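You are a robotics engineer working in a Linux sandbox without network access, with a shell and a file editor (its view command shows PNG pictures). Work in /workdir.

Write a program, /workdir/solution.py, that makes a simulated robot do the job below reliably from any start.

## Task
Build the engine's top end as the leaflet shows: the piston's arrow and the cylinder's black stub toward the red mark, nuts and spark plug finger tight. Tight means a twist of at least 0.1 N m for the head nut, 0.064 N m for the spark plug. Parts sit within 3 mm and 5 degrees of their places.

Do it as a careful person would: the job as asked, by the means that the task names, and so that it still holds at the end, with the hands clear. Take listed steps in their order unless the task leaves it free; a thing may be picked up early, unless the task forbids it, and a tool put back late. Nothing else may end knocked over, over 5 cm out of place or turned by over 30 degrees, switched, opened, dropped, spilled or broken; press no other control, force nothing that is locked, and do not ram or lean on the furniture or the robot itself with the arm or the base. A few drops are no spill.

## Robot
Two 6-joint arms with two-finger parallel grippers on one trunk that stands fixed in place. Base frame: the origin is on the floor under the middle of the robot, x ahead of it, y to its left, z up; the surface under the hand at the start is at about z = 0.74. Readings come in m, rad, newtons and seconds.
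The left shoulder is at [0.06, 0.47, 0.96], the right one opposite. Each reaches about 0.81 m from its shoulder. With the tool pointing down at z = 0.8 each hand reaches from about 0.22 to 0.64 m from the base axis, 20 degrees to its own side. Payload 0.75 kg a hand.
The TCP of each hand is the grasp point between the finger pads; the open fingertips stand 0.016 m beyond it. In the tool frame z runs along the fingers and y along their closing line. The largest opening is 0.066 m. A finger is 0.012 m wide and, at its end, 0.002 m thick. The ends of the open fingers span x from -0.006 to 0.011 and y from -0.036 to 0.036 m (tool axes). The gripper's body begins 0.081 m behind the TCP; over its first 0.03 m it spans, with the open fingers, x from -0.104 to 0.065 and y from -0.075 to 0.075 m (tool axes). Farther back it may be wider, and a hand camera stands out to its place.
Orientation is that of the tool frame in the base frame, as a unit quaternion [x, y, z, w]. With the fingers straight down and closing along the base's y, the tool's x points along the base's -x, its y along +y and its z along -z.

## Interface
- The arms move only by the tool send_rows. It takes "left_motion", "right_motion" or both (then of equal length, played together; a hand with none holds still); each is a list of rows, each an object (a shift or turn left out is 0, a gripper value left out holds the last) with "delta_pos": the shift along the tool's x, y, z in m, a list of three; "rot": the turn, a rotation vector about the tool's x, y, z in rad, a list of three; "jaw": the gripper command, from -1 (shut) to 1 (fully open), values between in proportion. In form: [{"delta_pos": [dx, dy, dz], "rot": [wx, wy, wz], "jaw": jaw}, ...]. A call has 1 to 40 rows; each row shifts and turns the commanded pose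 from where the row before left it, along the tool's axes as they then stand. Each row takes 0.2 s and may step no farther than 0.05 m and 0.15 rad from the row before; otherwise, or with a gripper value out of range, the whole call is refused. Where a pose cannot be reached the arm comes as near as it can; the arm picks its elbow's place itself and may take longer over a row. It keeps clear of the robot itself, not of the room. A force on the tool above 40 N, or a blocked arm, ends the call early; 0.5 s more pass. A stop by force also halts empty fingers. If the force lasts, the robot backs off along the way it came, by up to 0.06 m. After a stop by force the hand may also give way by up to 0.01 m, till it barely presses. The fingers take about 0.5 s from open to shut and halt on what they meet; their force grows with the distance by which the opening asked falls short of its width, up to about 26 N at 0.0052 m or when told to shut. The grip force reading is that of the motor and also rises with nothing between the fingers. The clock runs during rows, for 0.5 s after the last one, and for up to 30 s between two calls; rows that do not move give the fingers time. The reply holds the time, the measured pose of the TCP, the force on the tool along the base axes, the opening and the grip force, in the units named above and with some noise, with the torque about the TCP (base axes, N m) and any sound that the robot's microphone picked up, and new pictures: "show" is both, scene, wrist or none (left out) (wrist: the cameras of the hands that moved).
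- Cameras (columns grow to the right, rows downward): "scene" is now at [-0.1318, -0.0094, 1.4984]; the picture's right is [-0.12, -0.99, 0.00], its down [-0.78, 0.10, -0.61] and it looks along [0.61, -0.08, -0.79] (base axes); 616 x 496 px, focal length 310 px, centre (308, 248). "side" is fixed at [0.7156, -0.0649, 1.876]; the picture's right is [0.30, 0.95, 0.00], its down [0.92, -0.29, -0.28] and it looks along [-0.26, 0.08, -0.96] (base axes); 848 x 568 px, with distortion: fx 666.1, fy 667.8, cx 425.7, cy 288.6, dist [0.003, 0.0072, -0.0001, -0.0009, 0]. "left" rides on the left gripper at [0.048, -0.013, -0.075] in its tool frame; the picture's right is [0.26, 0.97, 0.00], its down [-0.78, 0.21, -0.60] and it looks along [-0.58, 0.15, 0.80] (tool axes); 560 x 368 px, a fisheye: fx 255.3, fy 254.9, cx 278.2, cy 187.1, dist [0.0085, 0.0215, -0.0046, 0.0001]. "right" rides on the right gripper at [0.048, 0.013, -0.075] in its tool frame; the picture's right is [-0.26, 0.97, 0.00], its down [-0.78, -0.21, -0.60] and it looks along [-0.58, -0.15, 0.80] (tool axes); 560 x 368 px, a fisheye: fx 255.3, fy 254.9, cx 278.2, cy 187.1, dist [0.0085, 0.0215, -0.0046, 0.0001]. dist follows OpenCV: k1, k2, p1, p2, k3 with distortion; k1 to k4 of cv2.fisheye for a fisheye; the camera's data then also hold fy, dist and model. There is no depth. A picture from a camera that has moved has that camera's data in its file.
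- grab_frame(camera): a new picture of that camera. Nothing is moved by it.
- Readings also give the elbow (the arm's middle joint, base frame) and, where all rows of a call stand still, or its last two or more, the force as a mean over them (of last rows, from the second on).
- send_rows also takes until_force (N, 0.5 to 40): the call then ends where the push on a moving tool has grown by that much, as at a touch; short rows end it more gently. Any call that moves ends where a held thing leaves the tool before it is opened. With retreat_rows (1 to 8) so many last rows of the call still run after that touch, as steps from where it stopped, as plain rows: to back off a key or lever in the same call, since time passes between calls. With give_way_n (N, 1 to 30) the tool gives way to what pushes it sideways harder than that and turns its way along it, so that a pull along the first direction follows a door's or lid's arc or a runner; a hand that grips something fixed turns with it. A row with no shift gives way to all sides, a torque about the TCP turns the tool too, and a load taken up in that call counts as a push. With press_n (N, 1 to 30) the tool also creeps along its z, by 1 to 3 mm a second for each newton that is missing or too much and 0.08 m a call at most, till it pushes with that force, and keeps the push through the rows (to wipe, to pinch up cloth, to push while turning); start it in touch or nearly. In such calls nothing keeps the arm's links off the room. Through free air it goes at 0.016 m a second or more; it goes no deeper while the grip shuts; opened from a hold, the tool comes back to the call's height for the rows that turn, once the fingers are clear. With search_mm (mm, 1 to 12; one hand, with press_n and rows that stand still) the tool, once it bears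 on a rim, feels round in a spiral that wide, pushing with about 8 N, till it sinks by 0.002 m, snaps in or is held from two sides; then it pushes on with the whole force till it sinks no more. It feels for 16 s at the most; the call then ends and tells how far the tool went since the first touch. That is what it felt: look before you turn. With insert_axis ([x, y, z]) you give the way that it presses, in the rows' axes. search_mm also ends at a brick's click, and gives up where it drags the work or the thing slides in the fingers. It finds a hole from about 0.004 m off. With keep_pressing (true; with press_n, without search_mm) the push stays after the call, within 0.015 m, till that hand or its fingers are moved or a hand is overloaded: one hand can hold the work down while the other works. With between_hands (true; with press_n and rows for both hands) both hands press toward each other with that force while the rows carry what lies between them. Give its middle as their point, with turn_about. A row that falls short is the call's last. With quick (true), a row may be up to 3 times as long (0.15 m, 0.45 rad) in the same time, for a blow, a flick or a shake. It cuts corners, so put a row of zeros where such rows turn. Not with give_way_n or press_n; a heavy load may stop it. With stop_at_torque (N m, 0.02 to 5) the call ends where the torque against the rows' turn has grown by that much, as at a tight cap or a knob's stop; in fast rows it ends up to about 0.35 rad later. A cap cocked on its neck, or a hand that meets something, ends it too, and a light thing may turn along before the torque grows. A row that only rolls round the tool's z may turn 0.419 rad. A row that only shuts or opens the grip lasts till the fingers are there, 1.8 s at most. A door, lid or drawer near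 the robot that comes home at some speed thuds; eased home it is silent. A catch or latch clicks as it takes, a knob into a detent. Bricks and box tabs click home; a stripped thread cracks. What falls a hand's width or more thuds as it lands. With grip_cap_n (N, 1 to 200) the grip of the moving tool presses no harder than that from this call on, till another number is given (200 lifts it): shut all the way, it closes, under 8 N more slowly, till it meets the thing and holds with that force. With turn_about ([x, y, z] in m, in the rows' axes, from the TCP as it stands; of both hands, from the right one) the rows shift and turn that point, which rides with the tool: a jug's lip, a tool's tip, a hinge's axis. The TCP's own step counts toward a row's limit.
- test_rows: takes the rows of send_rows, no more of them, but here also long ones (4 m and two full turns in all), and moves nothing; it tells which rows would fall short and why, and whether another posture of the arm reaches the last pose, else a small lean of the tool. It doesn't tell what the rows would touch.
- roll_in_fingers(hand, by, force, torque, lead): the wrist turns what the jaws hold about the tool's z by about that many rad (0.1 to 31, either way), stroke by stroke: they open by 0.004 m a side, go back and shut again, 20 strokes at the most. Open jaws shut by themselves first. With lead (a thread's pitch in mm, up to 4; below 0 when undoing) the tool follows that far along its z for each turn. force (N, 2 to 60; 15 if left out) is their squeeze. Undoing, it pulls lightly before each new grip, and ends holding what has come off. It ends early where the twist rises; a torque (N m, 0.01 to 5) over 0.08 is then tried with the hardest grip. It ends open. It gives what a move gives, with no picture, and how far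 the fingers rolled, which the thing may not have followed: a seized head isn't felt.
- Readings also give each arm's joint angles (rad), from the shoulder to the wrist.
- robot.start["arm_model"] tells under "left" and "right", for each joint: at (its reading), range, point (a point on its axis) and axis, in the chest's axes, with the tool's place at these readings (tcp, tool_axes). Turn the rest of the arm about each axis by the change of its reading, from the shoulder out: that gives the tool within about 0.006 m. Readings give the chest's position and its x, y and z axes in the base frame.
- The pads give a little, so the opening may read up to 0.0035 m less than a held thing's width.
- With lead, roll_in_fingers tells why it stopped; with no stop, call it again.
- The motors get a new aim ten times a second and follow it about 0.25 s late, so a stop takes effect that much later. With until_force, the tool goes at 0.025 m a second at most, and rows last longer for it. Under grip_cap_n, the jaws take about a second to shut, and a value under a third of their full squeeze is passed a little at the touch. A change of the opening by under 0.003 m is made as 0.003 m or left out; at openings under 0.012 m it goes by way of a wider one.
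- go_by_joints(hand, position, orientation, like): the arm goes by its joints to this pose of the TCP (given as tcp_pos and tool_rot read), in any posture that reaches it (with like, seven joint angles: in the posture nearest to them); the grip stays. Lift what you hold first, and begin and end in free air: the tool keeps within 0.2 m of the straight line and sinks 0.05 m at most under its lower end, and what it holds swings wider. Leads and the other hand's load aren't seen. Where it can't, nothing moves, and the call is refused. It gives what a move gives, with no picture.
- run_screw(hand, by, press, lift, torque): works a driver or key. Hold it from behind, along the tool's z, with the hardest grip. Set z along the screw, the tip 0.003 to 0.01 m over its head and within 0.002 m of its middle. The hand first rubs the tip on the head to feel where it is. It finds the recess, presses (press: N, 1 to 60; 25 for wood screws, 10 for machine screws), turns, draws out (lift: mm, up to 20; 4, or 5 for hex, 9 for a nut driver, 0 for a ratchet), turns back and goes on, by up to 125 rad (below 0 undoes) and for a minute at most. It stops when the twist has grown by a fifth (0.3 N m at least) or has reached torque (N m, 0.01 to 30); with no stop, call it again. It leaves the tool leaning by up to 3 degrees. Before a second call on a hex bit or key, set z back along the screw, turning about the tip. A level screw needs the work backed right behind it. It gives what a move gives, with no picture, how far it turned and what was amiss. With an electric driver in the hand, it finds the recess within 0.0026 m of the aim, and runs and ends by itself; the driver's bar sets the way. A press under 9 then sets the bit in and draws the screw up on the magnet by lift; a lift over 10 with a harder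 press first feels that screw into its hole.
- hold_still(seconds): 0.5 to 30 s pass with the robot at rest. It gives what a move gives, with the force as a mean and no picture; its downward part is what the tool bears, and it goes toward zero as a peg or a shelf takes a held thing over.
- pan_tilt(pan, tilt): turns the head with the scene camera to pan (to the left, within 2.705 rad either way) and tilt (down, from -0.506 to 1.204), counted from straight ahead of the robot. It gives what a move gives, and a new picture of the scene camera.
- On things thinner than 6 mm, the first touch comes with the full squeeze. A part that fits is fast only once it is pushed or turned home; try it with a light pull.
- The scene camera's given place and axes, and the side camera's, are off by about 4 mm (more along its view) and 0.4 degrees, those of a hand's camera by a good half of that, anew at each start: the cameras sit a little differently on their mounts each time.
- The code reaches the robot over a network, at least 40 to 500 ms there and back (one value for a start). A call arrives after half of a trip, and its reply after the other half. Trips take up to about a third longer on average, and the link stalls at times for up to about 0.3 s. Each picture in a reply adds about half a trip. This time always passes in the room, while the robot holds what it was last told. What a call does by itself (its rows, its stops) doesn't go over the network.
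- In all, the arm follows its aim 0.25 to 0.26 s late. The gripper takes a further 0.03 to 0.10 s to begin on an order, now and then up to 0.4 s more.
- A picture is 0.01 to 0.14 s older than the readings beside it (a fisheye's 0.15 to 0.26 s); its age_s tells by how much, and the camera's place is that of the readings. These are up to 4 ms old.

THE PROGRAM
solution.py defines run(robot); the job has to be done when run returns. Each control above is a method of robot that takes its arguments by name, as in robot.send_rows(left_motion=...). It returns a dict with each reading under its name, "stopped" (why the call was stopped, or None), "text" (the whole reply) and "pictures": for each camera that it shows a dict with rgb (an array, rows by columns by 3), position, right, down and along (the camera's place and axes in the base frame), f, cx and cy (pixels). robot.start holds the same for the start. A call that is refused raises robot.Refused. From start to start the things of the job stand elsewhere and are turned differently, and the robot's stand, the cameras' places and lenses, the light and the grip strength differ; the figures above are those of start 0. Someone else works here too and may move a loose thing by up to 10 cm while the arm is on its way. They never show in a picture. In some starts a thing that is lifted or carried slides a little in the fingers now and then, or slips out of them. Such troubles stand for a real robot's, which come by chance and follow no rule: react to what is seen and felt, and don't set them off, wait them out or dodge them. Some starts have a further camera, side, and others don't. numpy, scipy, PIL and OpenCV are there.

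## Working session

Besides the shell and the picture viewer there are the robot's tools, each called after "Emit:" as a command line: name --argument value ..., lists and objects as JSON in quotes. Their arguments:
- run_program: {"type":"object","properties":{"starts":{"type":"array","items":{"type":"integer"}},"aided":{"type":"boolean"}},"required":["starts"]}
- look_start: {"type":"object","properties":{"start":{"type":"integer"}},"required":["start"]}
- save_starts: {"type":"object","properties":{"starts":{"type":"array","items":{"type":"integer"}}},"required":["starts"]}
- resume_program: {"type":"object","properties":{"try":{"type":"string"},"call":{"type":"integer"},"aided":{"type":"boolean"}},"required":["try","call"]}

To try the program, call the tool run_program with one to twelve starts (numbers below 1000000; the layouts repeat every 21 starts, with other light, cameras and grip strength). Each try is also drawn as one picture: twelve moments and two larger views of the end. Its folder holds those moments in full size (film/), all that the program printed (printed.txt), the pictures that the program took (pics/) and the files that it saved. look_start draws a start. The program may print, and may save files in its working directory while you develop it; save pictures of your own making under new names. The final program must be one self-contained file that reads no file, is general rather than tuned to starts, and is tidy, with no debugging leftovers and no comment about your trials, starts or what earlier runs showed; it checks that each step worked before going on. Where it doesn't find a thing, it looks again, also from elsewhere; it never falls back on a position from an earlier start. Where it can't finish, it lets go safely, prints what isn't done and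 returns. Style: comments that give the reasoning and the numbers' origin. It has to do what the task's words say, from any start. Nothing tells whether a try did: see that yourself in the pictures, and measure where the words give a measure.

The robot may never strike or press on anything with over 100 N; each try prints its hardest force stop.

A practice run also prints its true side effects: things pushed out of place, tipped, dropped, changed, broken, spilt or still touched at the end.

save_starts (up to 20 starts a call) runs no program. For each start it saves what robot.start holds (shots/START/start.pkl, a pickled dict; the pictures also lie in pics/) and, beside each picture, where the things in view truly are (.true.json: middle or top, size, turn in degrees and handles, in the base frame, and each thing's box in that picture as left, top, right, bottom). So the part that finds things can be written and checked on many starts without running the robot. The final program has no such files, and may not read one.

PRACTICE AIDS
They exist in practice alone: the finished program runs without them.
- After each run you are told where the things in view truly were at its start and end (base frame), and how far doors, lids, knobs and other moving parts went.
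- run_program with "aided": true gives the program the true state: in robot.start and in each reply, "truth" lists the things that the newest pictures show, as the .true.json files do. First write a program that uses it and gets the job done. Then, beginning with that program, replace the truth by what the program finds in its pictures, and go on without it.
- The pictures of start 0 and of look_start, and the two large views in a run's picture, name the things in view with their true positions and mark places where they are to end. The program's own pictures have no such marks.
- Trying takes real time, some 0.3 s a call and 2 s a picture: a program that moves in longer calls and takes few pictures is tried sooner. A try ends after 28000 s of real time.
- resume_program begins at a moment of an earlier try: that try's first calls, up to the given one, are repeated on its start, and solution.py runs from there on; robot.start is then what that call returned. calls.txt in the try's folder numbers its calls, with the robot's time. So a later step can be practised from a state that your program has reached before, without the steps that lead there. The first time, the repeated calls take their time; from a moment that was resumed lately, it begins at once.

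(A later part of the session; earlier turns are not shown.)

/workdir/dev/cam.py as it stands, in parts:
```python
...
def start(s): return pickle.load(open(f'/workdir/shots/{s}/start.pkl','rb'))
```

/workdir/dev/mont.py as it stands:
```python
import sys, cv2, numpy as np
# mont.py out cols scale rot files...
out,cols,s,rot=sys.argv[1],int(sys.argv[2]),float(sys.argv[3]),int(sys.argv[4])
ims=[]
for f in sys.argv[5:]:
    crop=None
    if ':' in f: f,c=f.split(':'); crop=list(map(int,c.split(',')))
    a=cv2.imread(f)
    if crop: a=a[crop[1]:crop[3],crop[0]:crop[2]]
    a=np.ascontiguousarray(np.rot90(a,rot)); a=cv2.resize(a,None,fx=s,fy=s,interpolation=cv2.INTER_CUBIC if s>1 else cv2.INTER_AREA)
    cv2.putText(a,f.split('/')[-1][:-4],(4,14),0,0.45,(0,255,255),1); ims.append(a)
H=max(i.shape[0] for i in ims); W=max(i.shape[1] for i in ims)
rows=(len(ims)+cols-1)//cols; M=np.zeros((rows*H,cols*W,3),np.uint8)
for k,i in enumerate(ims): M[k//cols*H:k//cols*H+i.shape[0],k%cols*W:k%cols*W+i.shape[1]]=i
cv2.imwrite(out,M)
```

View /workdir/view/b.png

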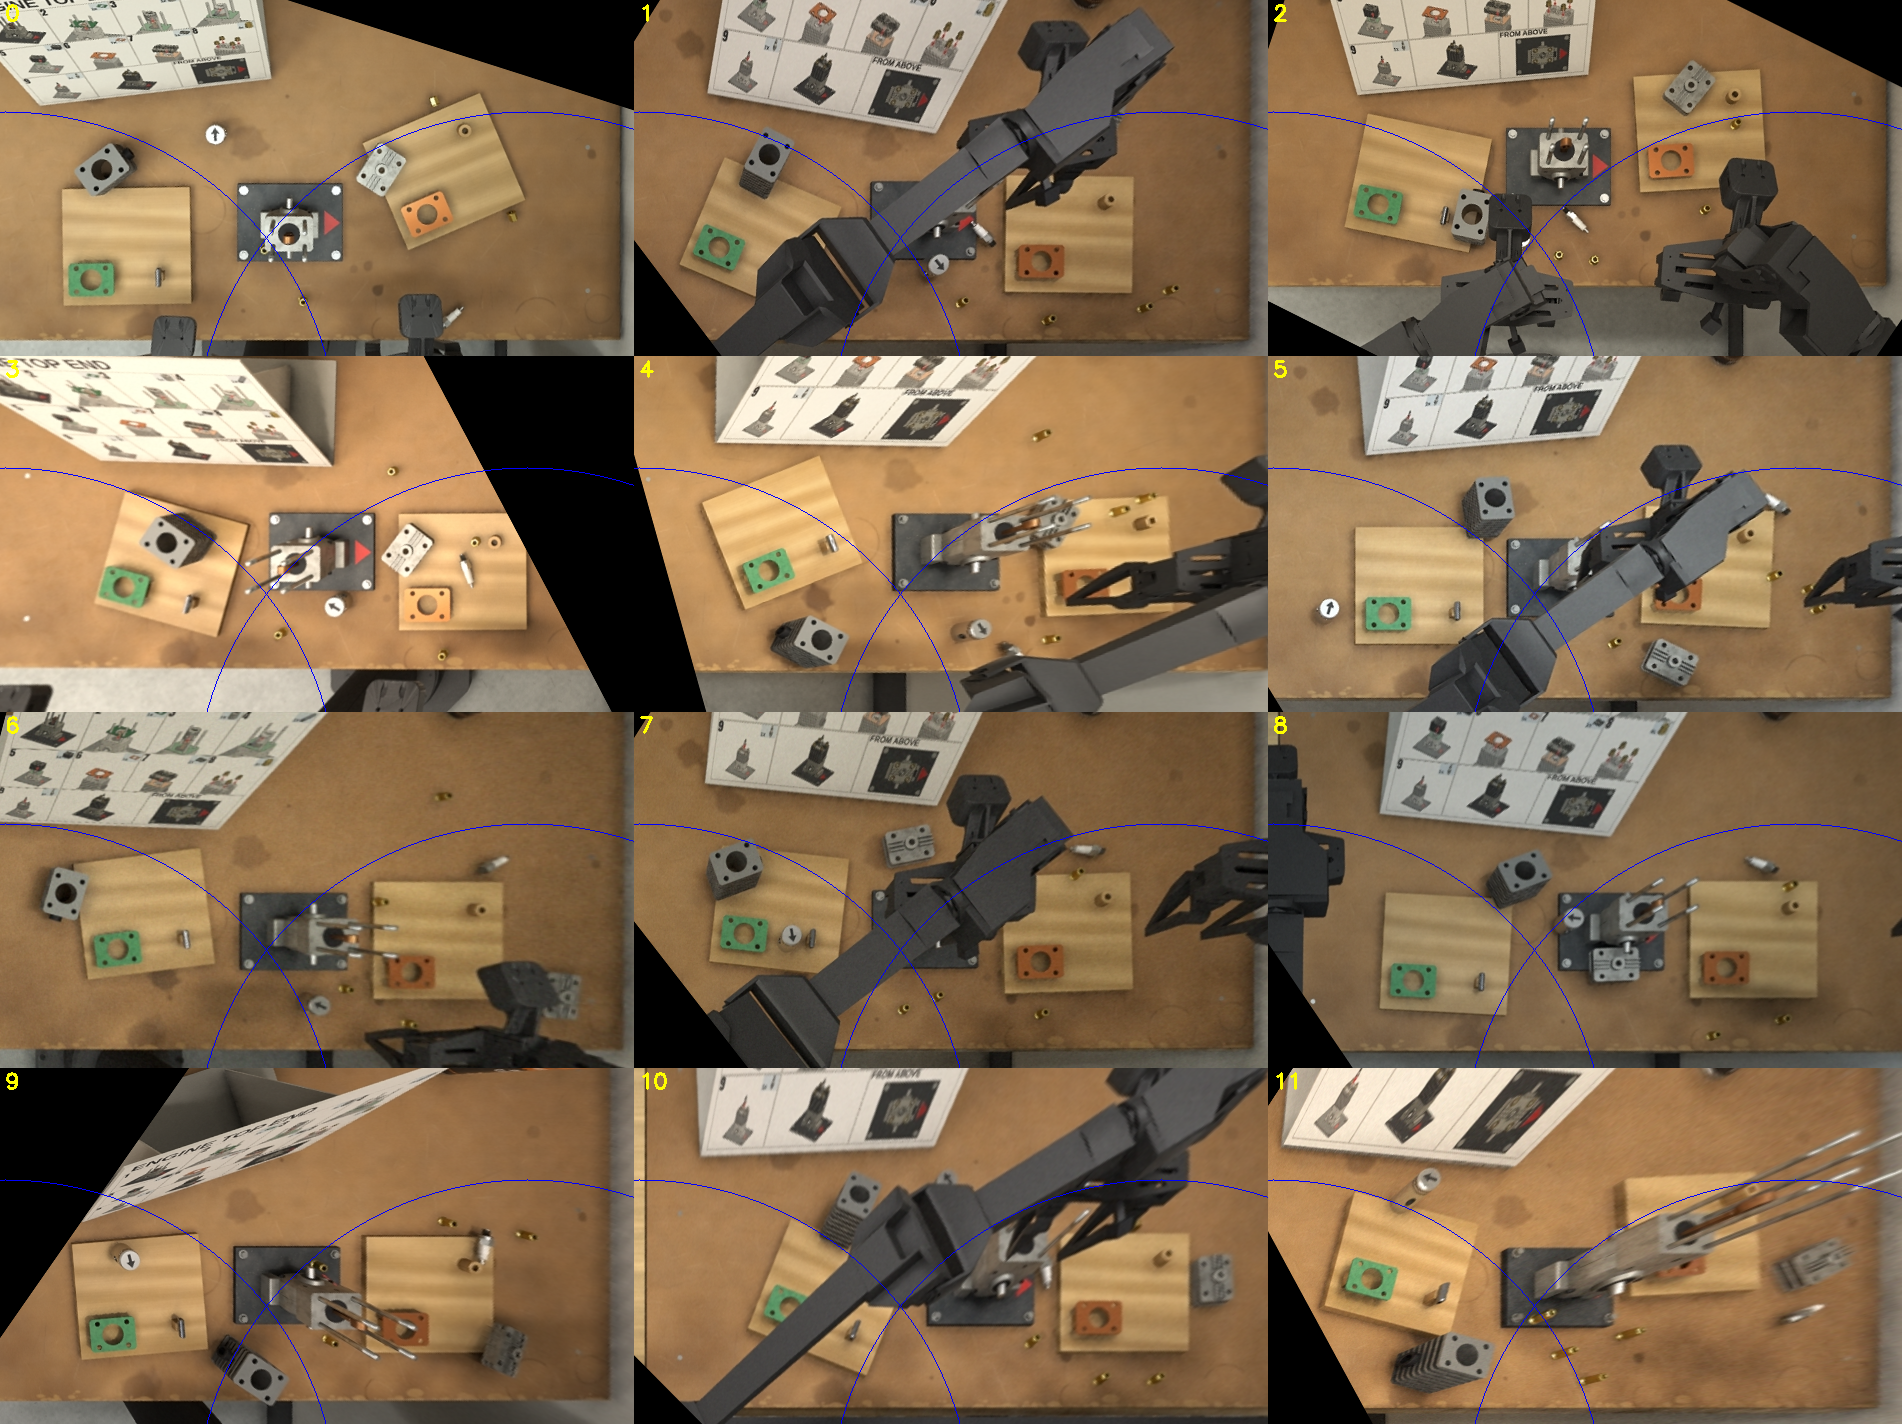

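View /workdir/view/a.png

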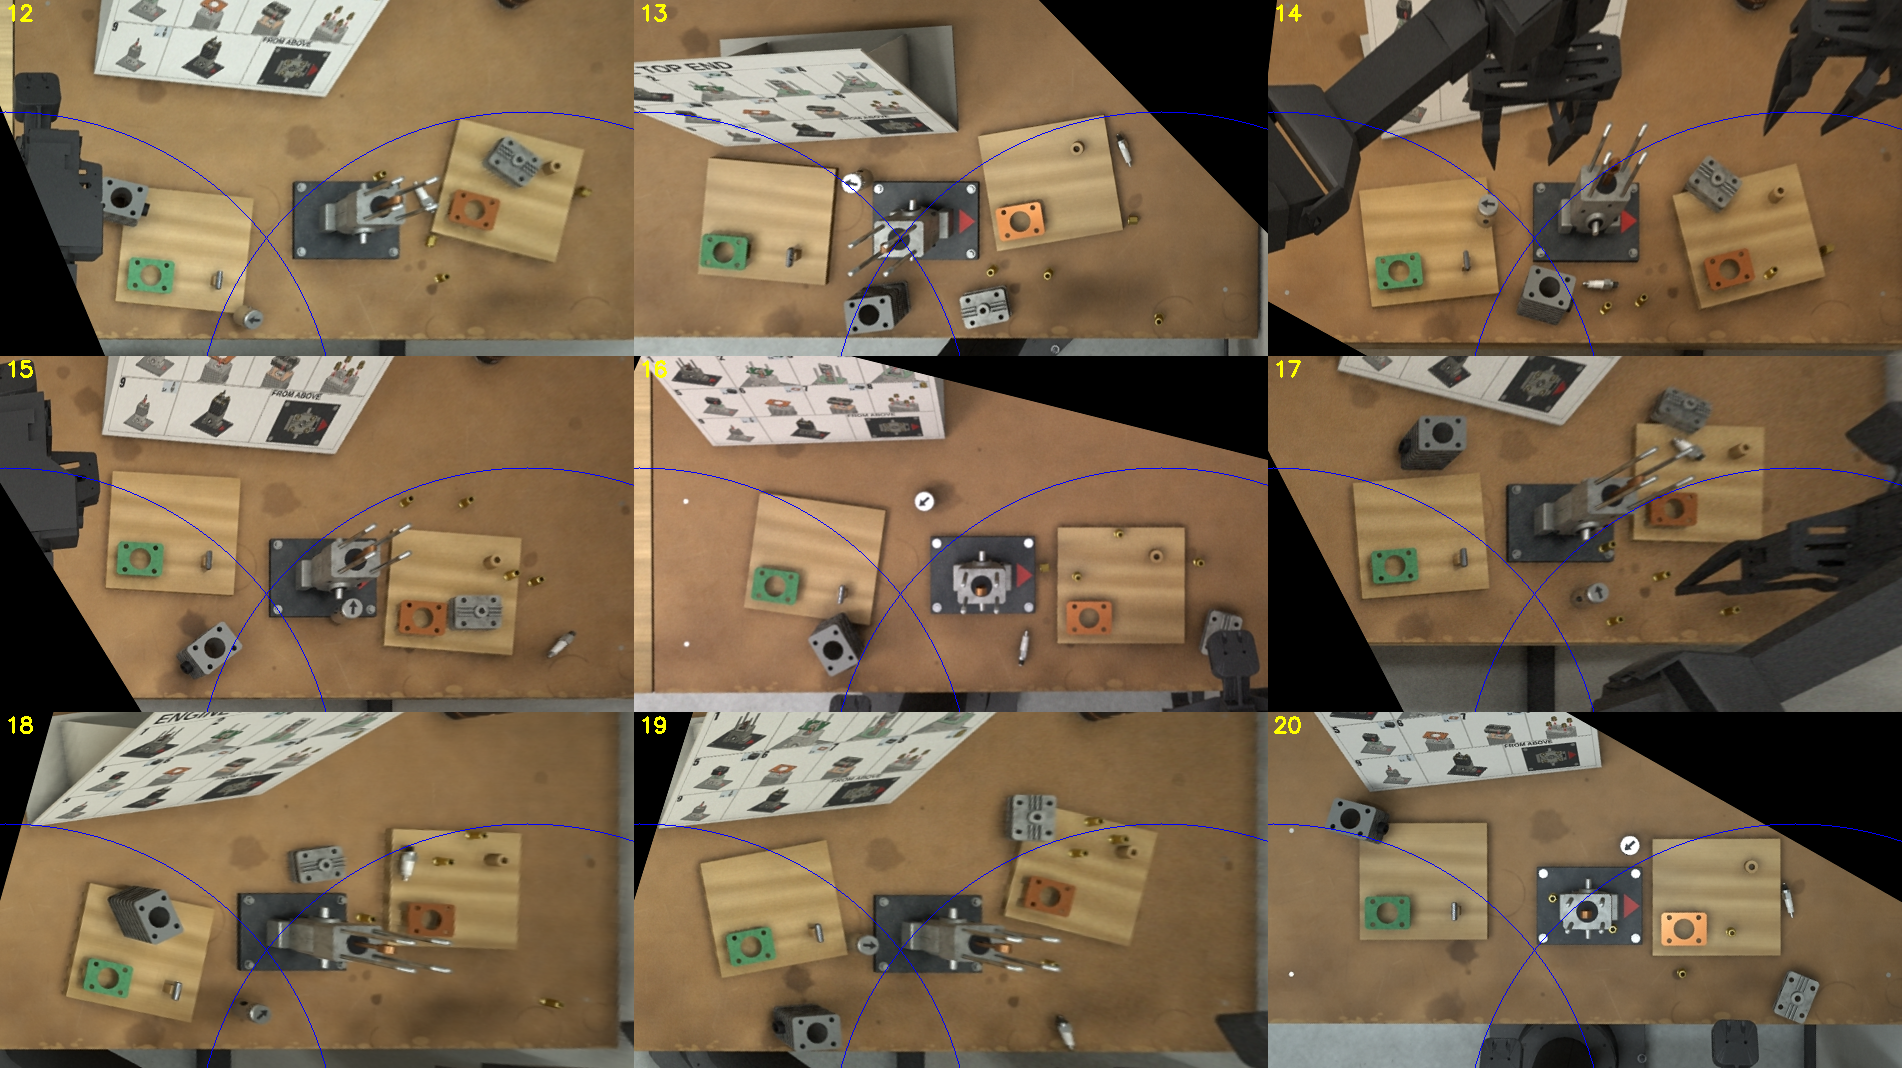

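```bash
cd /workdir; cat > dev/kin.py <<'E'
import numpy as np
from scipy.spatial.transform import Rotation as Rot
def rv(v): return Rot.from_rotvec(v).as_matrix()
def Rz(a): c,s=np.cos(a),np.sin(a); return np.array([[c,-s,0],[s,c,0],[0,0,1.]])
def Ry(a): c,s=np.cos(a),np.sin(a); return np.array([[c,0,s],[0,1.,0],[-s,0,c]])
def Rx(a): c,s=np.cos(a),np.sin(a); return np.array([[1.,0,0],[0,c,-s],[0,s,c]])
DOWN=np.diag([-1.,1,-1])
SH={'left':np.array([0.06,0.47,0.96]),'right':np.array([0.06,-0.47,0.96])}
L1=np.hypot(0.3,0.05955); OFF=np.arctan2(0.05955,0.3); L2=0.3; L3=0.1997
def q_of(r,h):
    a=np.array(r[h+'_joint angles'])[[0,1,3,4,5,6]]
    return a*np.array([-1,1,1,-1,1,-1]) if h=='left' else a
def fk(h,q):
    A=Rz(q[0]); e=SH[h]+A@Ry(q[1]+OFF)@[0,0,L1]; B=A@Ry(q[1]+q[2]); w=e+B[:,2]*L2
    R=B@Rz(q[3])@Ry(q[4])@Rz(q[5]); return w+R[:,2]*L3,R
def ik(h,p,R):
    w=np.asarray(p)-R[:,2]*L3-SH[h]; d=np.linalg.norm(w)
    c=(d*d-L1*L1-L2*L2)/(2*L1*L2)
    if c>1: return None
    b=np.arccos(c); az=np.arctan2(w[1],w[0])
    a=np.arctan2(np.hypot(w[0],w[1]),w[2])-np.arctan2(L2*np.sin(b),L1+L2*np.cos(b))
    M=(Rz(az)@Ry(a+b)).T@R
    return np.array([az,a-OFF,b+OFF,np.arctan2(M[1,2],M[0,2]),np.arccos(np.clip(M[2,2],-1,1)),np.arctan2(M[2,1],-M[2,0])])
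E
python3 - <<'E'
import sys; sys.path.insert(0,'dev')
from kin import *; import pickle
L=pickle.load(open('runs/003_start0/log.pkl','rb'))
E=[]
for n,k,r in L:
    if 'left_tcp_pos' not in r: print(n,list(r)); continue
    for h in ('left','right'):
        p,R=fk(h,q_of(r,h)); R1=Rot.from_quat(r[h+'_tool_rot']).as_matrix()
        E.append(np.r_[(p-r[h+'_tcp_pos'])*1e3,Rot.from_matrix(R@R1.T).as_rotvec()*1e3])
E=np.array(E); print(E.mean(0).round(2),E.std(0).round(2))
print([round(q_of(r,'left')[2],2) for n,k,r in L if 'left_tcp_pos' in r])
print(L[1][2].keys())
E
```

```text
grab_frame ['stopped', 'text', 'taken', 'truth', 'pictures']
grab_frame ['stopped', 'text', 'taken', 'truth', 'pictures']
grab_frame ['stopped', 'text', 'taken', 'truth', 'pictures']
grab_frame ['stopped', 'text', 'taken', 'truth', 'pictures']
grab_frame ['stopped', 'text', 'taken', 'truth', 'pictures']
grab_frame ['stopped', 'text', 'taken', 'truth', 'pictures']
grab_frame ['stopped', 'text', 'taken', 'truth', 'pictures']
grab_frame ['stopped', 'text', 'taken', 'truth', 'pictures']
grab_frame ['stopped', 'text', 'taken', 'truth', 'pictures']
grab_frame ['stopped', 'text', 'taken', 'truth', 'pictures']
grab_frame ['stopped', 'text', 'taken', 'truth', 'pictures']
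grab_frame ['stopped', 'text', 'taken', 'truth', 'pictures']
grab_frame ['stopped', 'text', 'taken', 'truth', 'pictures']
grab_frame ['stopped', 'text', 'taken', 'truth', 'pictures']
grab_frame ['stopped', 'text', 'taken', 'truth', 'pictures']
grab_frame ['stopped', 'text', 'taken', 'truth', 'pictures']
grab_frame ['stopped', 'text', 'taken', 'truth', 'pictures']
grab_frame ['stopped', 'text', 'taken', 'truth', 'pictures']
grab_frame ['stopped', 'text', 'taken', 'truth', 'pictures']
grab_frame ['stopped', 'text', 'taken', 'truth', 'pictures']
grab_frame ['stopped', 'text', 'taken', 'truth', 'pictures']
grab_frame ['stopped', 'text', 'taken', 'truth', 'pictures']
grab_frame ['stopped', 'text', 'taken', 'truth', 'pictures']
grab_frame ['stopped', 'text', 'taken', 'truth', 'pictures']
[-0.04  0.01 -0.01 -0.28  0.91 -0.34] [0.26 0.27 0.35 1.17 1.31 1.07]
[np.float64(1.13), np.float64(0.73), np.float64(0.74), np.float64(0.28), np.float64(1.1), np.float64(0.88), np.float64(0.25), np.float64(0.25), np.float64(0.25), np.float64(0.23), np.float64(0.3), np.float64(0.26), np.float64(0.23), np.float64(1.67), np.float64(1.8), np.float64(2.1), np.float64(2.03), np.float64(1.0), np.float64(1.2), np.float64(0.29), np.float64(0.27), np.float64(1.05), np.float64(1.05), np.float64(1.05), np.float64(1.05), np.float64(1.06), np.float64(1.06), np.float64(1.06), np.float64(1.06), np.float64(1.06), np.float64(1.06), np.float64(1.06)]
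dict_keys(['stopped', 'text', 't', 'left_tcp_pos', 'left_tool_rot', 'left_contact_force', 'left_ft_torque', 'left_grip_width', 'left_gripper_force', 'left_joint angles', 'left_elbow', 'right_tcp_pos', 'right_tool_rot', 'right_contact_force', 'right_ft_torque', 'right_grip_width', 'right_gripper_force', 'right_joint angles', 'right_elbow', "left joints allow a turn about the tool's z of", 'chest position', 'chest axes', 'head pan, tilt', 'truth', 'pictures'])
```

```bash
cd /workdir; cat > dev/xlib.py <<'E'
import pickle, cv2, time
LOG=[]
class X:
    def __init__(s,robot):
        s.r=robot; s.last=robot.start
        s.cmd={h:s.pose(h) for h in SH}; LOG.append(('start',{},robot.start,dict(s.cmd)))
    def call(s,name,**k):
        r=getattr(s.r,name)(**k)
        if 'left_tcp_pos' in r: s.last=r
        LOG.append((name,k,r,dict(s.cmd))); return r
    def pose(s,h):
        return np.array(s.last[h+'_tcp_pos']),Rot.from_quat(s.last[h+'_tool_rot']).as_matrix()
    def rows(s,h,p,R,step=0.03,rs=0.12,jaw=None):
        p0,R0=s.cmd[h]; w=Rot.from_matrix(R0.T@R).as_rotvec(); d=np.array(p)-p0
        n=int(max(1,np.ceil(np.linalg.norm(d)/step),np.ceil(np.linalg.norm(w)/rs)))
        out=[]
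        for i in range(n):
            Ri=R0@rv(w*i/n); row={'delta_pos':(Ri.T@d/n).tolist(),'rot':(w/n).tolist()}
            if jaw is not None: row['jaw']=jaw
            out.append(row)
        s.cmd[h]=(np.array(p,float),R)
        return out
    def move(s,h,p,R,show=None,step=0.03,rs=0.12,jaw=None,quiet=False,**k):
        rows=s.rows(h,p,R,step,rs,jaw)
        for i in range(0,len(rows),40):
            r=s.call('send_rows',**{h+'_motion':rows[i:i+40]},**k)
        p1,R1=s.pose(h)
        if not quiet: print('move',h,np.round(p,4),'err mm',np.round((p1-p)*1e3,1),'deg',np.round(np.degrees(Rot.from_matrix(R1@R.T).as_rotvec()),2),r['stopped'],'t',r['t'],'F',r[h+'_contact_force'])
        return r
    def moveq(s,h,q,**k):
        return s.move(h,*fk(h,q),**k)
    def jmove(s,h,p,R):
        q0=ik(h,*s.cmd[h]); q1=ik(h,p,R)
        if q1 is None or abs(q1[5])>3.0 or abs(q1[4])>1.8 or q1[2]<0.4: print('unreach',p); return False
        n=int(np.ceil(np.abs(q1-q0).max()/0.1))+1; rows=[]
        for i in range(1,n+1): rows+=s.rows(h,*fk(h,q0+(q1-q0)*i/n),0.045,0.14)
        for i in range(0,len(rows),40): r=s.call('send_rows',**{h+'_motion':rows[i:i+40]})
        print('jmove',h,np.round(p,3),'dq',np.round((q_of(r,h)-q1)*1e3),r['stopped'])
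        return True
    def grab(s,c):
        return s.call('grab_frame',camera=c)
def save():
    pickle.dump(LOG,open('log.pkl','wb'))
E
cat dev/kin.py dev/xlib.py > solution.py; cat >> solution.py <<'E'
def run(robot):
    x=X(robot)
    try:
        t0=time.time()
        P=[t for t in robot.start['truth'] if t['name']=='piston'][0]['centre']
        E={0.62:(0.46,-0.04),0.47:(0.46,-0.14),0.43:(0.56,-0.04)}[round(P[0],2)]
        E=np.array([*E,0.85])
        x.jmove('left',[0.33,0.3,1.03],DOWN)
        h='right'
        x.jmove(h,[0.42,-0.2,1.0],DOWN)
        rng=np.random.default_rng(1)
        q=ik(h,*x.cmd[h]); q0=q.copy()
        for sg,n,st in ((1,8,0.005),(-1,16,0.005),(1,16,0.005),(-1,8,0.005)):
            for i in range(n):
                q=q+sg*st*np.array([1,1,1,2,2,2]); x.moveq(h,q,quiet=True)
        for i in range(30):
            q=q0+rng.uniform(-1,1,6)*0.05; x.moveq(h,q,quiet=True)
            if i%10==0:
                x.call('hold_still',seconds=1); x.call('hold_still',seconds=2)
        print('real',time.time()-t0)
        for h,views in (('right',[(0.8,0,0.06),(0.8,0.4,0.10),(0,0,0.1),(0,0.5,0.1),(0,0.9,0.1),(0.5,0.9,0.12),(1.57,0.9,0.1),(1.57,0.5,0.1),(1.57,0.1,0.1),(2.3,0,0.08),(3.0,-0.3,0.1),(-1,-0.2,0.1),(-2,-0.4,0.1),(0.8,0,0.06)]),
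                        ('left',[(-0.8,0.5,0.1),(-0.8,0.9,0.12),(-1.57,0.9,0.12),(-0.2,0.9,0.12),(-1.2,0.6,0.16)])):
            for yaw,tilt,d in views:
                R=Rz(yaw)@Ry(-tilt)@DOWN
                v=R@np.array([-0.53,0.144*(1 if h=='left' else -1),0.83])
                for dd in np.arange(d,0.3,0.02):
                    p=E-v*dd; p[2]=max(p[2],0.96 if np.hypot(*(p-E)[:2])<0.08 else 0.9)
                    q=ik(h,p,R)
                    if q is not None and q[2]>0.5: break
                pc,Rc=x.cmd[h]
                if pc[2]<0.96: x.move(h,[pc[0],pc[1],0.96],Rc,quiet=True)
                if x.jmove(h,[p[0],p[1],max(p[2],0.96)],R):
                    if p[2]<0.96: x.move(h,p,R,quiet=True)
                    x.grab(h)
            pc,Rc=x.cmd[h]; x.move(h,[pc[0],pc[1],0.97],Rc,quiet=True)
            x.jmove(h,[0.33,0.3*(1 if h=='left' else -1),1.03],DOWN)
        x.grab('scene')
        print('real',time.time()-t0)
    finally:
        save()
E
```

```text
(no output)
```

Emit:
run_program --starts '[0,8,2]' --aided true

```text
start 0: the program ran to its end; ended at 184 s after 147 calls; force stops 0; side effects: none; picture: runs/004_start0/film.png
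truly, at the start (base frame, m): piston middle [0.623, 0.086, 0.757], turned 2.0 degrees; wrist pin middle [0.37, 0.187, 0.766], turned -89.0 degrees; green base gasket middle [0.365, 0.307, 0.763], turned -89.0 degrees; finned cylinder middle [0.565, 0.273, 0.772], turned -53.0 degrees; copper head gasket middle [0.481, -0.289, 0.763], turned -67.0 degrees; cylinder head middle [0.56, -0.207, 0.761], turned -33.0 degrees; head nut middle [0.322, -0.069, 0.748], turned 29.0 degrees; head nut middle [0.682, -0.305, 0.748], turned -70.0 degrees; head nut middle [0.417, 0.0, 0.756], turned 157.0 degrees; head nut middle [0.474, -0.446, 0.748], turned -158.0 degrees; spark plug middle [0.291, -0.333, 0.748], turned -49.0 degrees; piston parts board middle [0.421, 0.248, 0.752], turned -89.0 degrees; head parts board middle [0.555, -0.322, 0.753], turned -67.0 degrees
truly, at the end (base frame, m): piston middle [0.623, 0.086, 0.757], turned 2.0 degrees; wrist pin middle [0.37, 0.187, 0.766], turned -89.0 degrees; green base gasket middle [0.365, 0.307, 0.763], turned -89.0 degrees; finned cylinder middle [0.565, 0.273, 0.772], turned -53.0 degrees; copper head gasket middle [0.481, -0.289, 0.763], turned -67.0 degrees; cylinder head middle [0.56, -0.207, 0.761], turned -33.0 degrees; head nut middle [0.322, -0.069, 0.748], turned 29.0 degrees; head nut middle [0.682, -0.305, 0.748], turned -70.0 degrees; head nut middle [0.417, 0.0, 0.756], turned 157.0 degrees; head nut middle [0.474, -0.446, 0.748], turned -158.0 degrees; spark plug middle [0.291, -0.333, 0.748], turned -49.0 degrees; piston parts board middle [0.421, 0.248, 0.752], turned -89.0 degrees; head parts board middle [0.555, -0.322, 0.753], turned -67.0 degrees
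jmove left [0.33 0.3  1.03] dq [ 7. 19. -8. -9.  2.  9.] None
jmove right [ 0.42 -0.2   1.  ] dq [  2. -10.   9.   0.  11.   2.] None
real 36.26763868331909
jmove right [ 0.432 -0.057  0.96 ] dq [ -4.   8. -20.   0.  14.   4.] None
jmove right [ 0.393 -0.088  0.96 ] dq [ -1.  31. -11.   2.  10.  -1.] None
jmove right [ 0.407 -0.026  0.96 ] dq [ -2.   9. -23.  -3.  13.  -4.] None
jmove right [ 0.374 -0.026  0.96 ] dq [ -3.  35. -11.   7.   8.  -5.] None
jmove right [ 0.362 -0.026  0.96 ] dq [ -1.  33. -11.   5.  11.  -9.] None
jmove right [ 0.349 -0.081  0.96 ] dq [  7.  28. -13.   5.  17.  -1.] None
jmove right [ 0.446 -0.138  0.96 ] dq [  1. -12.  12.  -3.  -5.   2.] None
jmove right [ 0.446 -0.126  0.96 ] dq [ -5. -13.  13.   7.  -3.  -7.] None
jmove right [ 0.446 -0.101  0.96 ] dq [-3. -9.  9.  8. -5. -3.] None
unreach [np.float64(0.5288085274029606), np.float64(-0.17752690266502782), np.float64(1.0824)]
jmove right [ 0.484 -0.058  0.96 ] dq [-0. -6.  7.  2. -0.  7.] None
unreach [np.float64(0.4402916909185927), np.float64(0.06531876254016505), np.float64(1.1072500013802917)]
jmove right [ 0.48  -0.031  0.96 ] dq [ 3. 32. -1. -2.  2. -8.] None
jmove right [ 0.432 -0.057  0.96 ] dq [ -0.   3. -10.   0.   8.   4.] None
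jmove right [ 0.33 -0.3   1.03] dq [  0.  14.  -3.   3.   4. -10.] None
jmove left [0.39  0.012 0.96 ] dq [  3. -26.  24.   1.   1.  -8.] None
jmove left [0.366 0.032 0.96 ] dq [ -1.  25.  -7.  19.  11. -21.] None
jmove left [0.443 0.078 0.96 ] dq [ -2. -16.  12.   0.  -3.  -1.] None
jmove left [ 0.341 -0.034  0.96 ] dq [  0. -10.   4.  -6.   3.   6.] None
jmove left [0.386 0.087 0.96 ] dq [-4. 21.  2. -0. -4. -2.] None
jmove left [0.33 0.3  1.03] dq [ -0.  14.   1. -10. -12.  10.] None
real 93.11788725852966

start 8: the program ran to its end; ended at 208 s after 153 calls; force stops 0; side effects: none; picture: runs/004_start8/film.png
truly, at the start (base frame, m): piston middle [0.474, -0.058, 0.765], turned 83.0 degrees; wrist pin middle [0.366, 0.098, 0.766], turned -93.0 degrees; green base gasket middle [0.37, 0.218, 0.763], turned -93.0 degrees; finned cylinder middle [0.546, 0.032, 0.773], turned -69.0 degrees; copper head gasket middle [0.393, -0.34, 0.763], turned -90.0 degrees; cylinder head middle [0.399, -0.143, 0.759], turned 92.0 degrees; head nut middle [0.275, -0.33, 0.748], turned -8.0 degrees; head nut middle [0.541, -0.459, 0.758], turned -133.0 degrees; head nut middle [0.304, -0.456, 0.748], turned -99.0 degrees; spark plug middle [0.584, -0.415, 0.748], turned 68.0 degrees; head parts board middle [0.448, -0.4, 0.753], turned -90.0 degrees; folded blue t-shirt middle [0.48, 0.704, 0.769], turned -89.0 degrees; folded blue t-shirt middle [0.488, 0.695, 0.749], turned -91.0 degrees; piston parts board middle [0.422, 0.155, 0.752], turned -93.0 degrees
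truly, at the end (base frame, m): piston middle [0.474, -0.058, 0.765], turned 83.0 degrees; wrist pin middle [0.366, 0.098, 0.766], turned -93.0 degrees; green base gasket middle [0.37, 0.218, 0.763], turned -93.0 degrees; finned cylinder middle [0.546, 0.032, 0.773], turned -69.0 degrees; copper head gasket middle [0.393, -0.34, 0.763], turned -90.0 degrees; cylinder head middle [0.399, -0.143, 0.759], turned 92.0 degrees; head nut middle [0.509, -0.204, 0.756], turned 40.0 degrees; head nut middle [0.275, -0.33, 0.748], turned -8.0 degrees; head nut middle [0.541, -0.459, 0.758], turned -133.0 degrees; head nut middle [0.304, -0.456, 0.748], turned -99.0 degrees; spark plug middle [0.584, -0.415, 0.748], turned 68.0 degrees; head parts board middle [0.448, -0.4, 0.753], turned -90.0 degrees; piston parts board middle [0.422, 0.155, 0.752], turned -93.0 degrees
jmove left [0.33 0.3  1.03] dq [ 2. 15.  1.  3.  2.  3.] None
jmove right [ 0.42 -0.2   1.  ] dq [  4. -12.  17.  -2.   8.   0.] None
real 41.896360635757446
jmove right [ 0.432 -0.157  0.96 ] dq [-2. -8. 10. -2.  4.  7.] None
jmove right [ 0.393 -0.188  0.96 ] dq [  3.  24.  -2. -13.   1.  10.] None
jmove right [ 0.407 -0.126  0.96 ] dq [-2. -5.  9. -5. -5. -4.] None
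jmove right [ 0.374 -0.126  0.96 ] dq [ -3.  35. -15.   1.  13.  -8.] None
jmove right [ 0.362 -0.126  0.96 ] dq [ 0. 31. -7. -1. 12.  1.] None
jmove right [ 0.349 -0.181  0.96 ] dq [ -2.  26. -12.  -9.   9.   2.] None
jmove right [ 0.446 -0.238  0.96 ] dq [  3. -10.  12.  -6. -10.  -1.] None
jmove right [ 0.446 -0.226  0.96 ] dq [-4. 27. 11.  1.  2. -3.] None
jmove right [ 0.446 -0.201  0.96 ] dq [-5. -6.  5.  0. -1. -3.] None
jmove right [ 0.48  -0.179  0.96 ] dq [ 0. -5.  8. -3. -2.  6.] None
jmove right [ 0.484 -0.158  0.96 ] dq [ 1. 37. -7. -3.  7.  8.] None
jmove right [ 0.453 -0.102  0.96 ] dq [  2.  -6.   6. -11.  -1.  -8.] None
jmove right [ 0.48  -0.131  0.96 ] dq [  2.  34.  -5.  -4.   5. -10.] None
jmove right [ 0.432 -0.157  0.96 ] dq [-2. -3.  1. -2.  2.  7.] None
jmove right [ 0.33 -0.3   1.03] dq [  7.  26. -10.  -3.  -0.  -2.] None
jmove left [ 0.39  -0.088  0.96 ] dq [-1.  5.  3.  8. 15. -6.] None
jmove left [ 0.366 -0.068  0.96 ] dq [ 7. 45. -7.  1. 10.  7.] None
jmove left [ 0.443 -0.022  0.96 ] dq [ -5.  -2.   8.  23. -10. -10.] None
jmove left [ 0.341 -0.134  0.96 ] dq [ 5. -5. 20. -2. -7.  7.] None
jmove left [ 0.386 -0.013  0.96 ] dq [ -7.  43. -13.  32.  10. -27.] None
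jmove left [0.33 0.3  1.03] dq [ 3. 24. -6.  2. -7. 12.] None
real 105.88043737411499

start 2: the program ran to its end; ended at 194 s after 134 calls; force stops 0; side effects: none; picture: runs/004_start2/film.png
truly, at the start (base frame, m): piston middle [0.428, 0.025, 0.757], turned -112.0 degrees; wrist pin middle [0.469, 0.16, 0.766], turned -102.0 degrees; green base gasket middle [0.49, 0.278, 0.763], turned -102.0 degrees; finned cylinder middle [0.468, 0.108, 0.777], turned -12.0 degrees; copper head gasket middle [0.569, -0.244, 0.763], turned -87.0 degrees; cylinder head middle [0.7, -0.278, 0.761], turned 141.0 degrees; head nut middle [0.402, -0.046, 0.748], turned 133.0 degrees; head nut middle [0.393, -0.11, 0.748], turned 85.0 degrees; head nut middle [0.486, -0.312, 0.748], turned 67.0 degrees; head nut middle [0.637, -0.364, 0.758], turned 143.0 degrees; spark plug middle [0.465, -0.077, 0.748], turned -44.0 degrees; piston parts board middle [0.532, 0.208, 0.752], turned -102.0 degrees
truly, at the end (base frame, m): piston middle [0.428, 0.025, 0.757], turned -112.0 degrees; wrist pin middle [0.469, 0.16, 0.766], turned -102.0 degrees; green base gasket middle [0.49, 0.278, 0.763], turned -102.0 degrees; finned cylinder middle [0.468, 0.108, 0.777], turned -12.0 degrees; copper head gasket middle [0.569, -0.244, 0.763], turned -87.0 degrees; cylinder head middle [0.7, -0.278, 0.761], turned 141.0 degrees; head nut middle [0.402, -0.046, 0.748], turned 133.0 degrees; head nut middle [0.393, -0.11, 0.748], turned 85.0 degrees; head nut middle [0.486, -0.312, 0.748], turned 67.0 degrees; head nut middle [0.637, -0.364, 0.758], turned 143.0 degrees; spark plug middle [0.465, -0.077, 0.748], turned -44.0 degrees; piston parts board middle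 [0.532, 0.208, 0.752], turned -102.0 degrees; head parts board middle [0.627, -0.301, 0.753], turned -87.0 degrees
jmove left [0.33 0.3  1.03] dq [-0. 21. -8. -7.  7. -0.] None
jmove right [ 0.42 -0.2   1.  ] dq [  0.  -9. -11.   3.  11.   4.] None
real 44.47413420677185
unreach [np.float64(0.42768492674781194), np.float64(-0.1183644293686115), np.float64(1.0824)]
jmove right [ 0.493 -0.088  0.96 ] dq [-1. -7. 10.  1. 12.  6.] None
unreach [np.float64(0.4116), np.float64(0.00032000000000000084), np.float64(1.0824)]
jmove right [ 0.474 -0.026  0.96 ] dq [ -4.  -4.   3.  12.  -1. -11.] None
jmove right [ 0.462 -0.026  0.96 ] dq [ -5.  38. -19.  15.   9. -11.] None
jmove right [ 0.449 -0.081  0.96 ] dq [  5.  30. -11.  -7.  14.  16.] None
jmove right [ 0.546 -0.138  0.96 ] dq [ 4. -6.  9. -1. -6.  7.] None
jmove right [ 0.546 -0.126  0.96 ] dq [-4. -6.  7.  9. -3. -2.] None
unreach [np.float64(0.5195439524787158), np.float64(-0.2108277420887688), np.float64(1.0664236889802239)]
unreach [np.float64(0.6288085274029606), np.float64(-0.17752690266502782), np.float64(1.0824)]
unreach [np.float64(0.6266716013973135), np.float64(-0.09023138770982352), np.float64(1.1158753987413337)]
unreach [np.float64(0.5402916909185927), np.float64(0.06531876254016505), np.float64(1.1072500013802917)]
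unreach [np.float64(0.6158824594041484), np.float64(-0.014783476361488673), np.float64(1.1218442570048741)]
unreach [np.float64(0.42768492674781194), np.float64(-0.1183644293686115), np.float64(1.0824)]
jmove right [ 0.33 -0.3   1.03] dq [-10.  21. -10.  14.  -3. -12.] None
jmove left [0.49  0.012 0.96 ] dq [  4. -11.   1.  -7.  17.   1.] None
jmove left [0.466 0.032 0.96 ] dq [  5.  34. -12. -18.  13.  12.] None
jmove left [0.543 0.078 0.96 ] dq [-2. -8.  7. -1. -6. -5.] None
jmove left [ 0.441 -0.034  0.96 ] dq [  2.  33.  -7. -16.   5.  13.] None
jmove left [0.486 0.087 0.96 ] dq [-2. 31. -7. -5.  8.  3.] None
jmove left [0.33 0.3  1.03] dq [  3.  15.  -3. -16.  -9.  14.] None
real 90.01837110519409
```

```bash
cd /workdir; ls runs; for d in runs/00[4-9]*; do echo $d; cat $d/printed.txt | cut -c1-150; done | head -50
```

```text
003_start0
004_start0
004_start2
004_start8
runs/004_start0
jmove left [0.33 0.3  1.03] dq [ 7. 19. -8. -9.  2.  9.] None
jmove right [ 0.42 -0.2   1.  ] dq [  2. -10.   9.   0.  11.   2.] None
real 36.26763868331909
jmove right [ 0.432 -0.057  0.96 ] dq [ -4.   8. -20.   0.  14.   4.] None
jmove right [ 0.393 -0.088  0.96 ] dq [ -1.  31. -11.   2.  10.  -1.] None
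jmove right [ 0.407 -0.026  0.96 ] dq [ -2.   9. -23.  -3.  13.  -4.] None
jmove right [ 0.374 -0.026  0.96 ] dq [ -3.  35. -11.   7.   8.  -5.] None
jmove right [ 0.362 -0.026  0.96 ] dq [ -1.  33. -11.   5.  11.  -9.] None
jmove right [ 0.349 -0.081  0.96 ] dq [  7.  28. -13.   5.  17.  -1.] None
jmove right [ 0.446 -0.138  0.96 ] dq [  1. -12.  12.  -3.  -5.   2.] None
jmove right [ 0.446 -0.126  0.96 ] dq [ -5. -13.  13.   7.  -3.  -7.] None
jmove right [ 0.446 -0.101  0.96 ] dq [-3. -9.  9.  8. -5. -3.] None
unreach [np.float64(0.5288085274029606), np.float64(-0.17752690266502782), np.float64(1.0824)]
jmove right [ 0.484 -0.058  0.96 ] dq [-0. -6.  7.  2. -0.  7.] None
unreach [np.float64(0.4402916909185927), np.float64(0.06531876254016505), np.float64(1.1072500013802917)]
jmove right [ 0.48  -0.031  0.96 ] dq [ 3. 32. -1. -2.  2. -8.] None
jmove right [ 0.432 -0.057  0.96 ] dq [ -0.   3. -10.   0.   8.   4.] None
jmove right [ 0.33 -0.3   1.03] dq [  0.  14.  -3.   3.   4. -10.] None
jmove left [0.39  0.012 0.96 ] dq [  3. -26.  24.   1.   1.  -8.] None
jmove left [0.366 0.032 0.96 ] dq [ -1.  25.  -7.  19.  11. -21.] None
jmove left [0.443 0.078 0.96 ] dq [ -2. -16.  12.   0.  -3.  -1.] None
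jmove left [ 0.341 -0.034  0.96 ] dq [  0. -10.   4.  -6.   3.   6.] None
jmove left [0.386 0.087 0.96 ] dq [-4. 21.  2. -0. -4. -2.] None
jmove left [0.33 0.3  1.03] dq [ -0.  14.   1. -10. -12.  10.] None
real 93.11788725852966
runs/004_start2
jmove left [0.33 0.3  1.03] dq [-0. 21. -8. -7.  7. -0.] None
jmove right [ 0.42 -0.2   1.  ] dq [  0.  -9. -11.   3.  11.   4.] None
real 44.47413420677185
unreach [np.float64(0.42768492674781194), np.float64(-0.1183644293686115), np.float64(1.0824)]
jmove right [ 0.493 -0.088  0.96 ] dq [-1. -7. 10.  1. 12.  6.] None
unreach [np.float64(0.4116), np.float64(0.00032000000000000084), np.float64(1.0824)]
jmove right [ 0.474 -0.026  0.96 ] dq [ -4.  -4.   3.  12.  -1. -11.] None
jmove right [ 0.462 -0.026  0.96 ] dq [ -5.  38. -19.  15.   9. -11.] None
jmove right [ 0.449 -0.081  0.96 ] dq [  5.  30. -11.  -7.  14.  16.] None
jmove right [ 0.546 -0.138  0.96 ] dq [ 4. -6.  9. -1. -6.  7.] None
jmove right [ 0.546 -0.126  0.96 ] dq [-4. -6.  7.  9. -3. -2.] None
unreach [np.float64(0.5195439524787158), np.float64(-0.2108277420887688), np.float64(1.0664236889802239)]
unreach [np.float64(0.6288085274029606), np.float64(-0.17752690266502782), np.float64(1.0824)]
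unreach [np.float64(0.6266716013973135), np.float64(-0.09023138770982352), np.float64(1.1158753987413337)]
unreach [np.float64(0.5402916909185927), np.float64(0.06531876254016505), np.float64(1.1072500013802917)]
unreach [np.float64(0.6158824594041484), np.float64(-0.014783476361488673), np.float64(1.1218442570048741)]
unreach [np.float64(0.42768492674781194), np.float64(-0.1183644293686115), np.float64(1.0824)]
jmove right [ 0.33 -0.3   1.03] dq [-10.  21. -10.  14.  -3. -12.] None
jmove left [0.49  0.012 0.96 ] dq [  4. -11.   1.  -7.  17.   1.] None
jmove left [0.466 0.032 0.96 ] dq [  5.  34. -12. -18.  13.  12.] None
jmove left [0.543 0.078 0.96 ] dq [-2. -8.  7. -1. -6. -5.] None
jmove left [ 0.441 -0.034  0.96 ] dq [  2.  33.  -7. -16.   5.  13.] None
jmove left [0.486 0.087 0.96 ] dq [-2. 31. -7. -5.  8.  3.] None
```

```bash
cd /workdir; python3 -c "import matplotlib; print(matplotlib.__version__)"; python3 -c "import numba" ; python3 -c "import mujoco"; which gcc g++; cat > dev/fr.py <<'E'
import sys; sys.path.insert(0,'dev')
from kin import *; import pickle
np.set_printoptions(linewidth=200,suppress=True)
L=pickle.load(open(sys.argv[1]+'/log.pkl','rb'))
h='right'; q0=None
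for i,(n,k,r,c) in enumerate(L[2:70]):
    qc=ik(h,*c[h]); q=q_of(r,h)
    if q0 is None: q0=qc
    if i%2==0 or i>48: print(i,n[:4],r['t'],np.round((qc-q0)*1e3).astype(int),np.round((q-q0)*1e3).astype(int),np.round((q-qc)*1e3).astype(int),r[h+'_contact_force'])
E
python3 dev/fr.py runs/004_start0
```

```text
0 send 3.4 [0 0 0 0 0 0] [  2 -10   9   0  11   2] [  2 -10   9   0  11   2] [-11.4, -8.5, -2.3]
2 send 5.0 [10 10 10 20 20 20] [ 7  2  7 19 20 14] [-3 -8 -3 -1  0 -6] [-4.6, -3.9, -0.4]
4 send 6.6 [20 20 20 40 40 40] [21  9 17 35 34 42] [  1 -11  -3  -5  -6   2] [0.6, 1.1, 4.0]
6 send 8.1 [30 30 30 60 60 60] [28 18 26 58 58 54] [ -2 -12  -4  -2  -2  -6] [-1.3, -1.4, 2.7]
8 send 9.7 [40 40 40 80 80 80] [37 28 37 79 76 79] [ -3 -12  -3  -1  -4  -1] [-1.4, -0.4, 2.3]
10 send 11.4 [30 30 30 60 60 60] [30 32 35 66 70 58] [ 0  2  5  6 10 -2] [-8.2, -6.3, -3.0]
12 send 12.9 [20 20 20 40 40 40] [24 32 28 44 42 44] [ 4 12  8  4  2  4] [5.8, 5.6, -0.1]
14 send 14.5 [10 10 10 20 20 20] [12 32 10 24 35 28] [ 2 22  0  4 15  8] [-2.6, -0.3, -4.3]
16 send 16.1 [0 0 0 0 0 0] [ 0 26  3  7  9 -2] [ 0 26  3  7  9 -2] [3.4, 3.9, -4.7]
18 send 17.6 [-10 -10 -10 -20 -20 -20] [-10  18  -5 -12 -10 -19] [ 0 28  5  8 10  1] [0.6, 2.3, -5.1]
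20 send 19.2 [-20 -20 -20 -40 -40 -40] [-19   9 -19 -33 -29 -42] [ 1 29  1  7 11 -2] [2.5, 2.1, -4.9]
22 send 20.9 [-30 -30 -30 -60 -60 -60] [-30  -2 -30 -52 -50 -56] [ 0 28  0  8 10  4] [1.5, 1.3, -5.0]
24 send 22.5 [-40 -40 -40 -80 -80 -80] [-42 -10 -42 -72 -69 -82] [-2 30 -2  8 11 -2] [4.5, 4.1, -3.2]
26 send 24.3 [-30 -30 -30 -60 -60 -60] [-33 -12 -37 -61 -55 -61] [-3 18 -7 -1  5 -1] [2.9, 1.6, -2.7]
28 send 25.9 [-20 -20 -20 -40 -40 -40] [-21 -12 -28 -40 -38 -42] [-1  8 -8  0  2 -2] [5.4, 4.1, 0.9]
30 send 27.4 [-10 -10 -10 -20 -20 -20] [-16 -14 -12 -17 -24 -30] [ -6  -4  -2   3  -4 -10] [3.2, 0.6, 2.5]
32 send 29.0 [0 0 0 0 0 0] [ -2 -10  -4   0  -6  -2] [ -2 -10  -4   0  -6  -2] [1.6, -0.7, 3.8]
34 send 30.6 [10 10 10 20 20 20] [ 5  0  3 21 14 12] [ -5 -10  -7   1  -6  -8] [1.4, 0.4, 3.0]
36 send 32.2 [20 20 20 40 40 40] [16  9 16 42 35 31] [ -4 -11  -4   2  -5  -9] [0.9, 0.3, 3.1]
38 send 33.8 [30 30 30 60 60 60] [26 19 24 59 53 56] [ -4 -11  -6  -1  -7  -4] [1.6, 0.3, 3.4]
40 send 35.6 [40 40 40 80 80 80] [37 30 33 79 72 72] [ -3 -10  -7  -1  -8  -8] [0.7, -0.4, 3.7]
42 send 37.1 [30 30 30 60 60 60] [31 33 28 65 70 63] [ 1  3 -2  5 10  3] [-6.2, -4.0, -1.9]
44 send 38.7 [20 20 20 40 40 40] [23 35 23 42 53 44] [ 3 15  3  2 13  4] [-4.1, -2.7, -3.8]
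46 send 40.2 [10 10 10 20 20 20] [ 9 33 12 26 30 16] [-1 23  2  6 10 -4] [-1.1, 0.1, -4.9]
48 send 41.8 [0 0 0 0 0 0] [ 0 30  0  7 13  0] [ 0 30  0  7 13  0] [0.4, 0.9, -5.9]
49 send 42.6 [  1  45 -36  45 -19  -8] [  0  35 -28  42  -6 -10] [ -1 -10   7  -3  12  -2] [-12.7, -9.1, -2.5]
50 hold 44.2 [  1  45 -36  45 -19  -8] [  0  39 -33  44  -6 -10] [-1 -6  2 -1 12 -2] [-12.0, -9.0, -3.3]
51 hold 46.7 [  1  45 -36  45 -19  -8] [  0  39 -35  44  -8 -10] [-1 -6  0 -1 10 -2] [-9.7, -6.9, -2.1]
52 send 47.5 [ 33  -9   5 -47  25   4] [ 28  19  -4 -37  20   0] [-4 28 -9 10 -6 -3] [14.6, 9.9, 1.3]
53 send 48.4 [-17  29 -20  -5 -37 -10] [-12  19  -9  -7 -31  -3] [  6 -10  10  -2   5   7] [-9.5, -6.8, -2.0]
54 send 49.4 [-30 -24  25 -22  -1  48] [-30  -3  26 -19  -6  45] [ 0 21  1  3 -5 -3] [13.0, 9.3, 0.9]
55 send 50.4 [ 46  22   4 -22 -34  47] [ 42   5  23 -21 -33  45] [ -4 -17  19   1   1  -1] [-11.7, -10.6, -3.4]
56 send 51.2 [  2 -38  12  28  11  42] [  5 -10  14  26  13  42] [ 4 28  1 -2  1  1] [0.9, 0.6, -7.6]
57 send 52.2 [-46   3  -4 -44  14  35] [-42 -12   9 -35  14  37] [  5 -15  13   9   0   2] [-12.4, -9.0, -4.9]
58 send 53.1 [  9 -24  34   1   1  25] [  5 -14  31   2   8  26] [-4 10 -3  1  7  1] [11.5, 9.1, 3.1]
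59 send 53.9 [-35  32  18  29 -31  30] [-33  18  28  26 -22  26] [  3 -14   9  -3   8  -4] [-12.4, -8.5, -3.5]
60 send 54.9 [-31 -42  36  36  38  -3] [-35 -12  26  37  41   2] [ -4  30 -10   1   3   5] [12.8, 8.2, 0.2]
61 send 55.7 [-23 -49  15  22  34 -22] [-26 -21  19  24  41 -14] [-3 28  4  2  7  8] [1.1, 0.5, -6.8]
62 hold 57.2 [-23 -49  15  22  34 -22] [-24 -23  17  23  41 -16] [-1 26  2  1  7  6] [1.6, 1.9, -5.8]
63 hold 59.8 [-23 -49  15  22  34 -22] [-24 -24  14  24  41 -21] [-1 25 -1  2  7  1] [0.0, 0.8, -5.9]
64 send 60.8 [-28  14  31  46 -35  -2] [-26   4  23  44 -26  -3] [  3 -10  -8  -2   9  -1] [2.1, 1.5, 7.2]
65 send 61.6 [ 39  -8   9 -48  17  42] [ 31   5  17 -37  11  37] [-8 13  8 11 -7 -4] [-4.3, -2.6, -8.2]
66 send 62.4 [ 33  39  16 -25  27 -29] [ 31  30  12 -26  27 -24] [-1 -8 -4 -1  0  5] [-5.4, -3.5, 0.0]
67 send 63.3 [ 33 -44  33 -34 -12 -18] [ 31 -16  24 -30   1 -26] [-2 28 -9  4 13 -7] [12.7, 9.2, 1.9]Traceback (most recent call last):
  File "<string>", line 1, in <module>
    import matplotlib; print(matplotlib.__version__)
    ^^^^^^^^^^^^^^^^^
ModuleNotFoundError: No module named 'matplotlib'
Traceback (most recent call last):
  File "<string>", line 1, in <module>
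    import numba
ModuleNotFoundError: No module named 'numba'
which: no gcc in (/usr/local/sbin:/usr/local/bin:/usr/sbin:/usr/bin:/sbin:/bin)
which: no g++ in (/usr/local/sbin:/usr/local/bin:/usr/sbin:/usr/bin:/sbin:/bin)
```

```bash
cd /workdir; P=runs/004_start0/pics; ls $P/*right.png $P/*left.png | grep -v 000_ | tr '\n' ' '; python3 dev/mont.py view/a.png 3 1.1 2 $(ls $P/*right.png | grep -v 000_ | head -12)
```

```text
runs/004_start0/pics/102_right.png runs/004_start0/pics/106_right.png runs/004_start0/pics/110_right.png runs/004_start0/pics/113_right.png runs/004_start0/pics/118_right.png runs/004_start0/pics/122_right.png runs/004_start0/pics/128_right.png runs/004_start0/pics/132_right.png runs/004_start0/pics/136_right.png runs/004_start0/pics/138_right.png runs/004_start0/pics/142_right.png runs/004_start0/pics/145_right.png runs/004_start0/pics/151_left.png runs/004_start0/pics/155_left.png runs/004_start0/pics/160_left.png runs/004_start0/pics/165_left.png runs/004_start0/pics/169_left.png 
```

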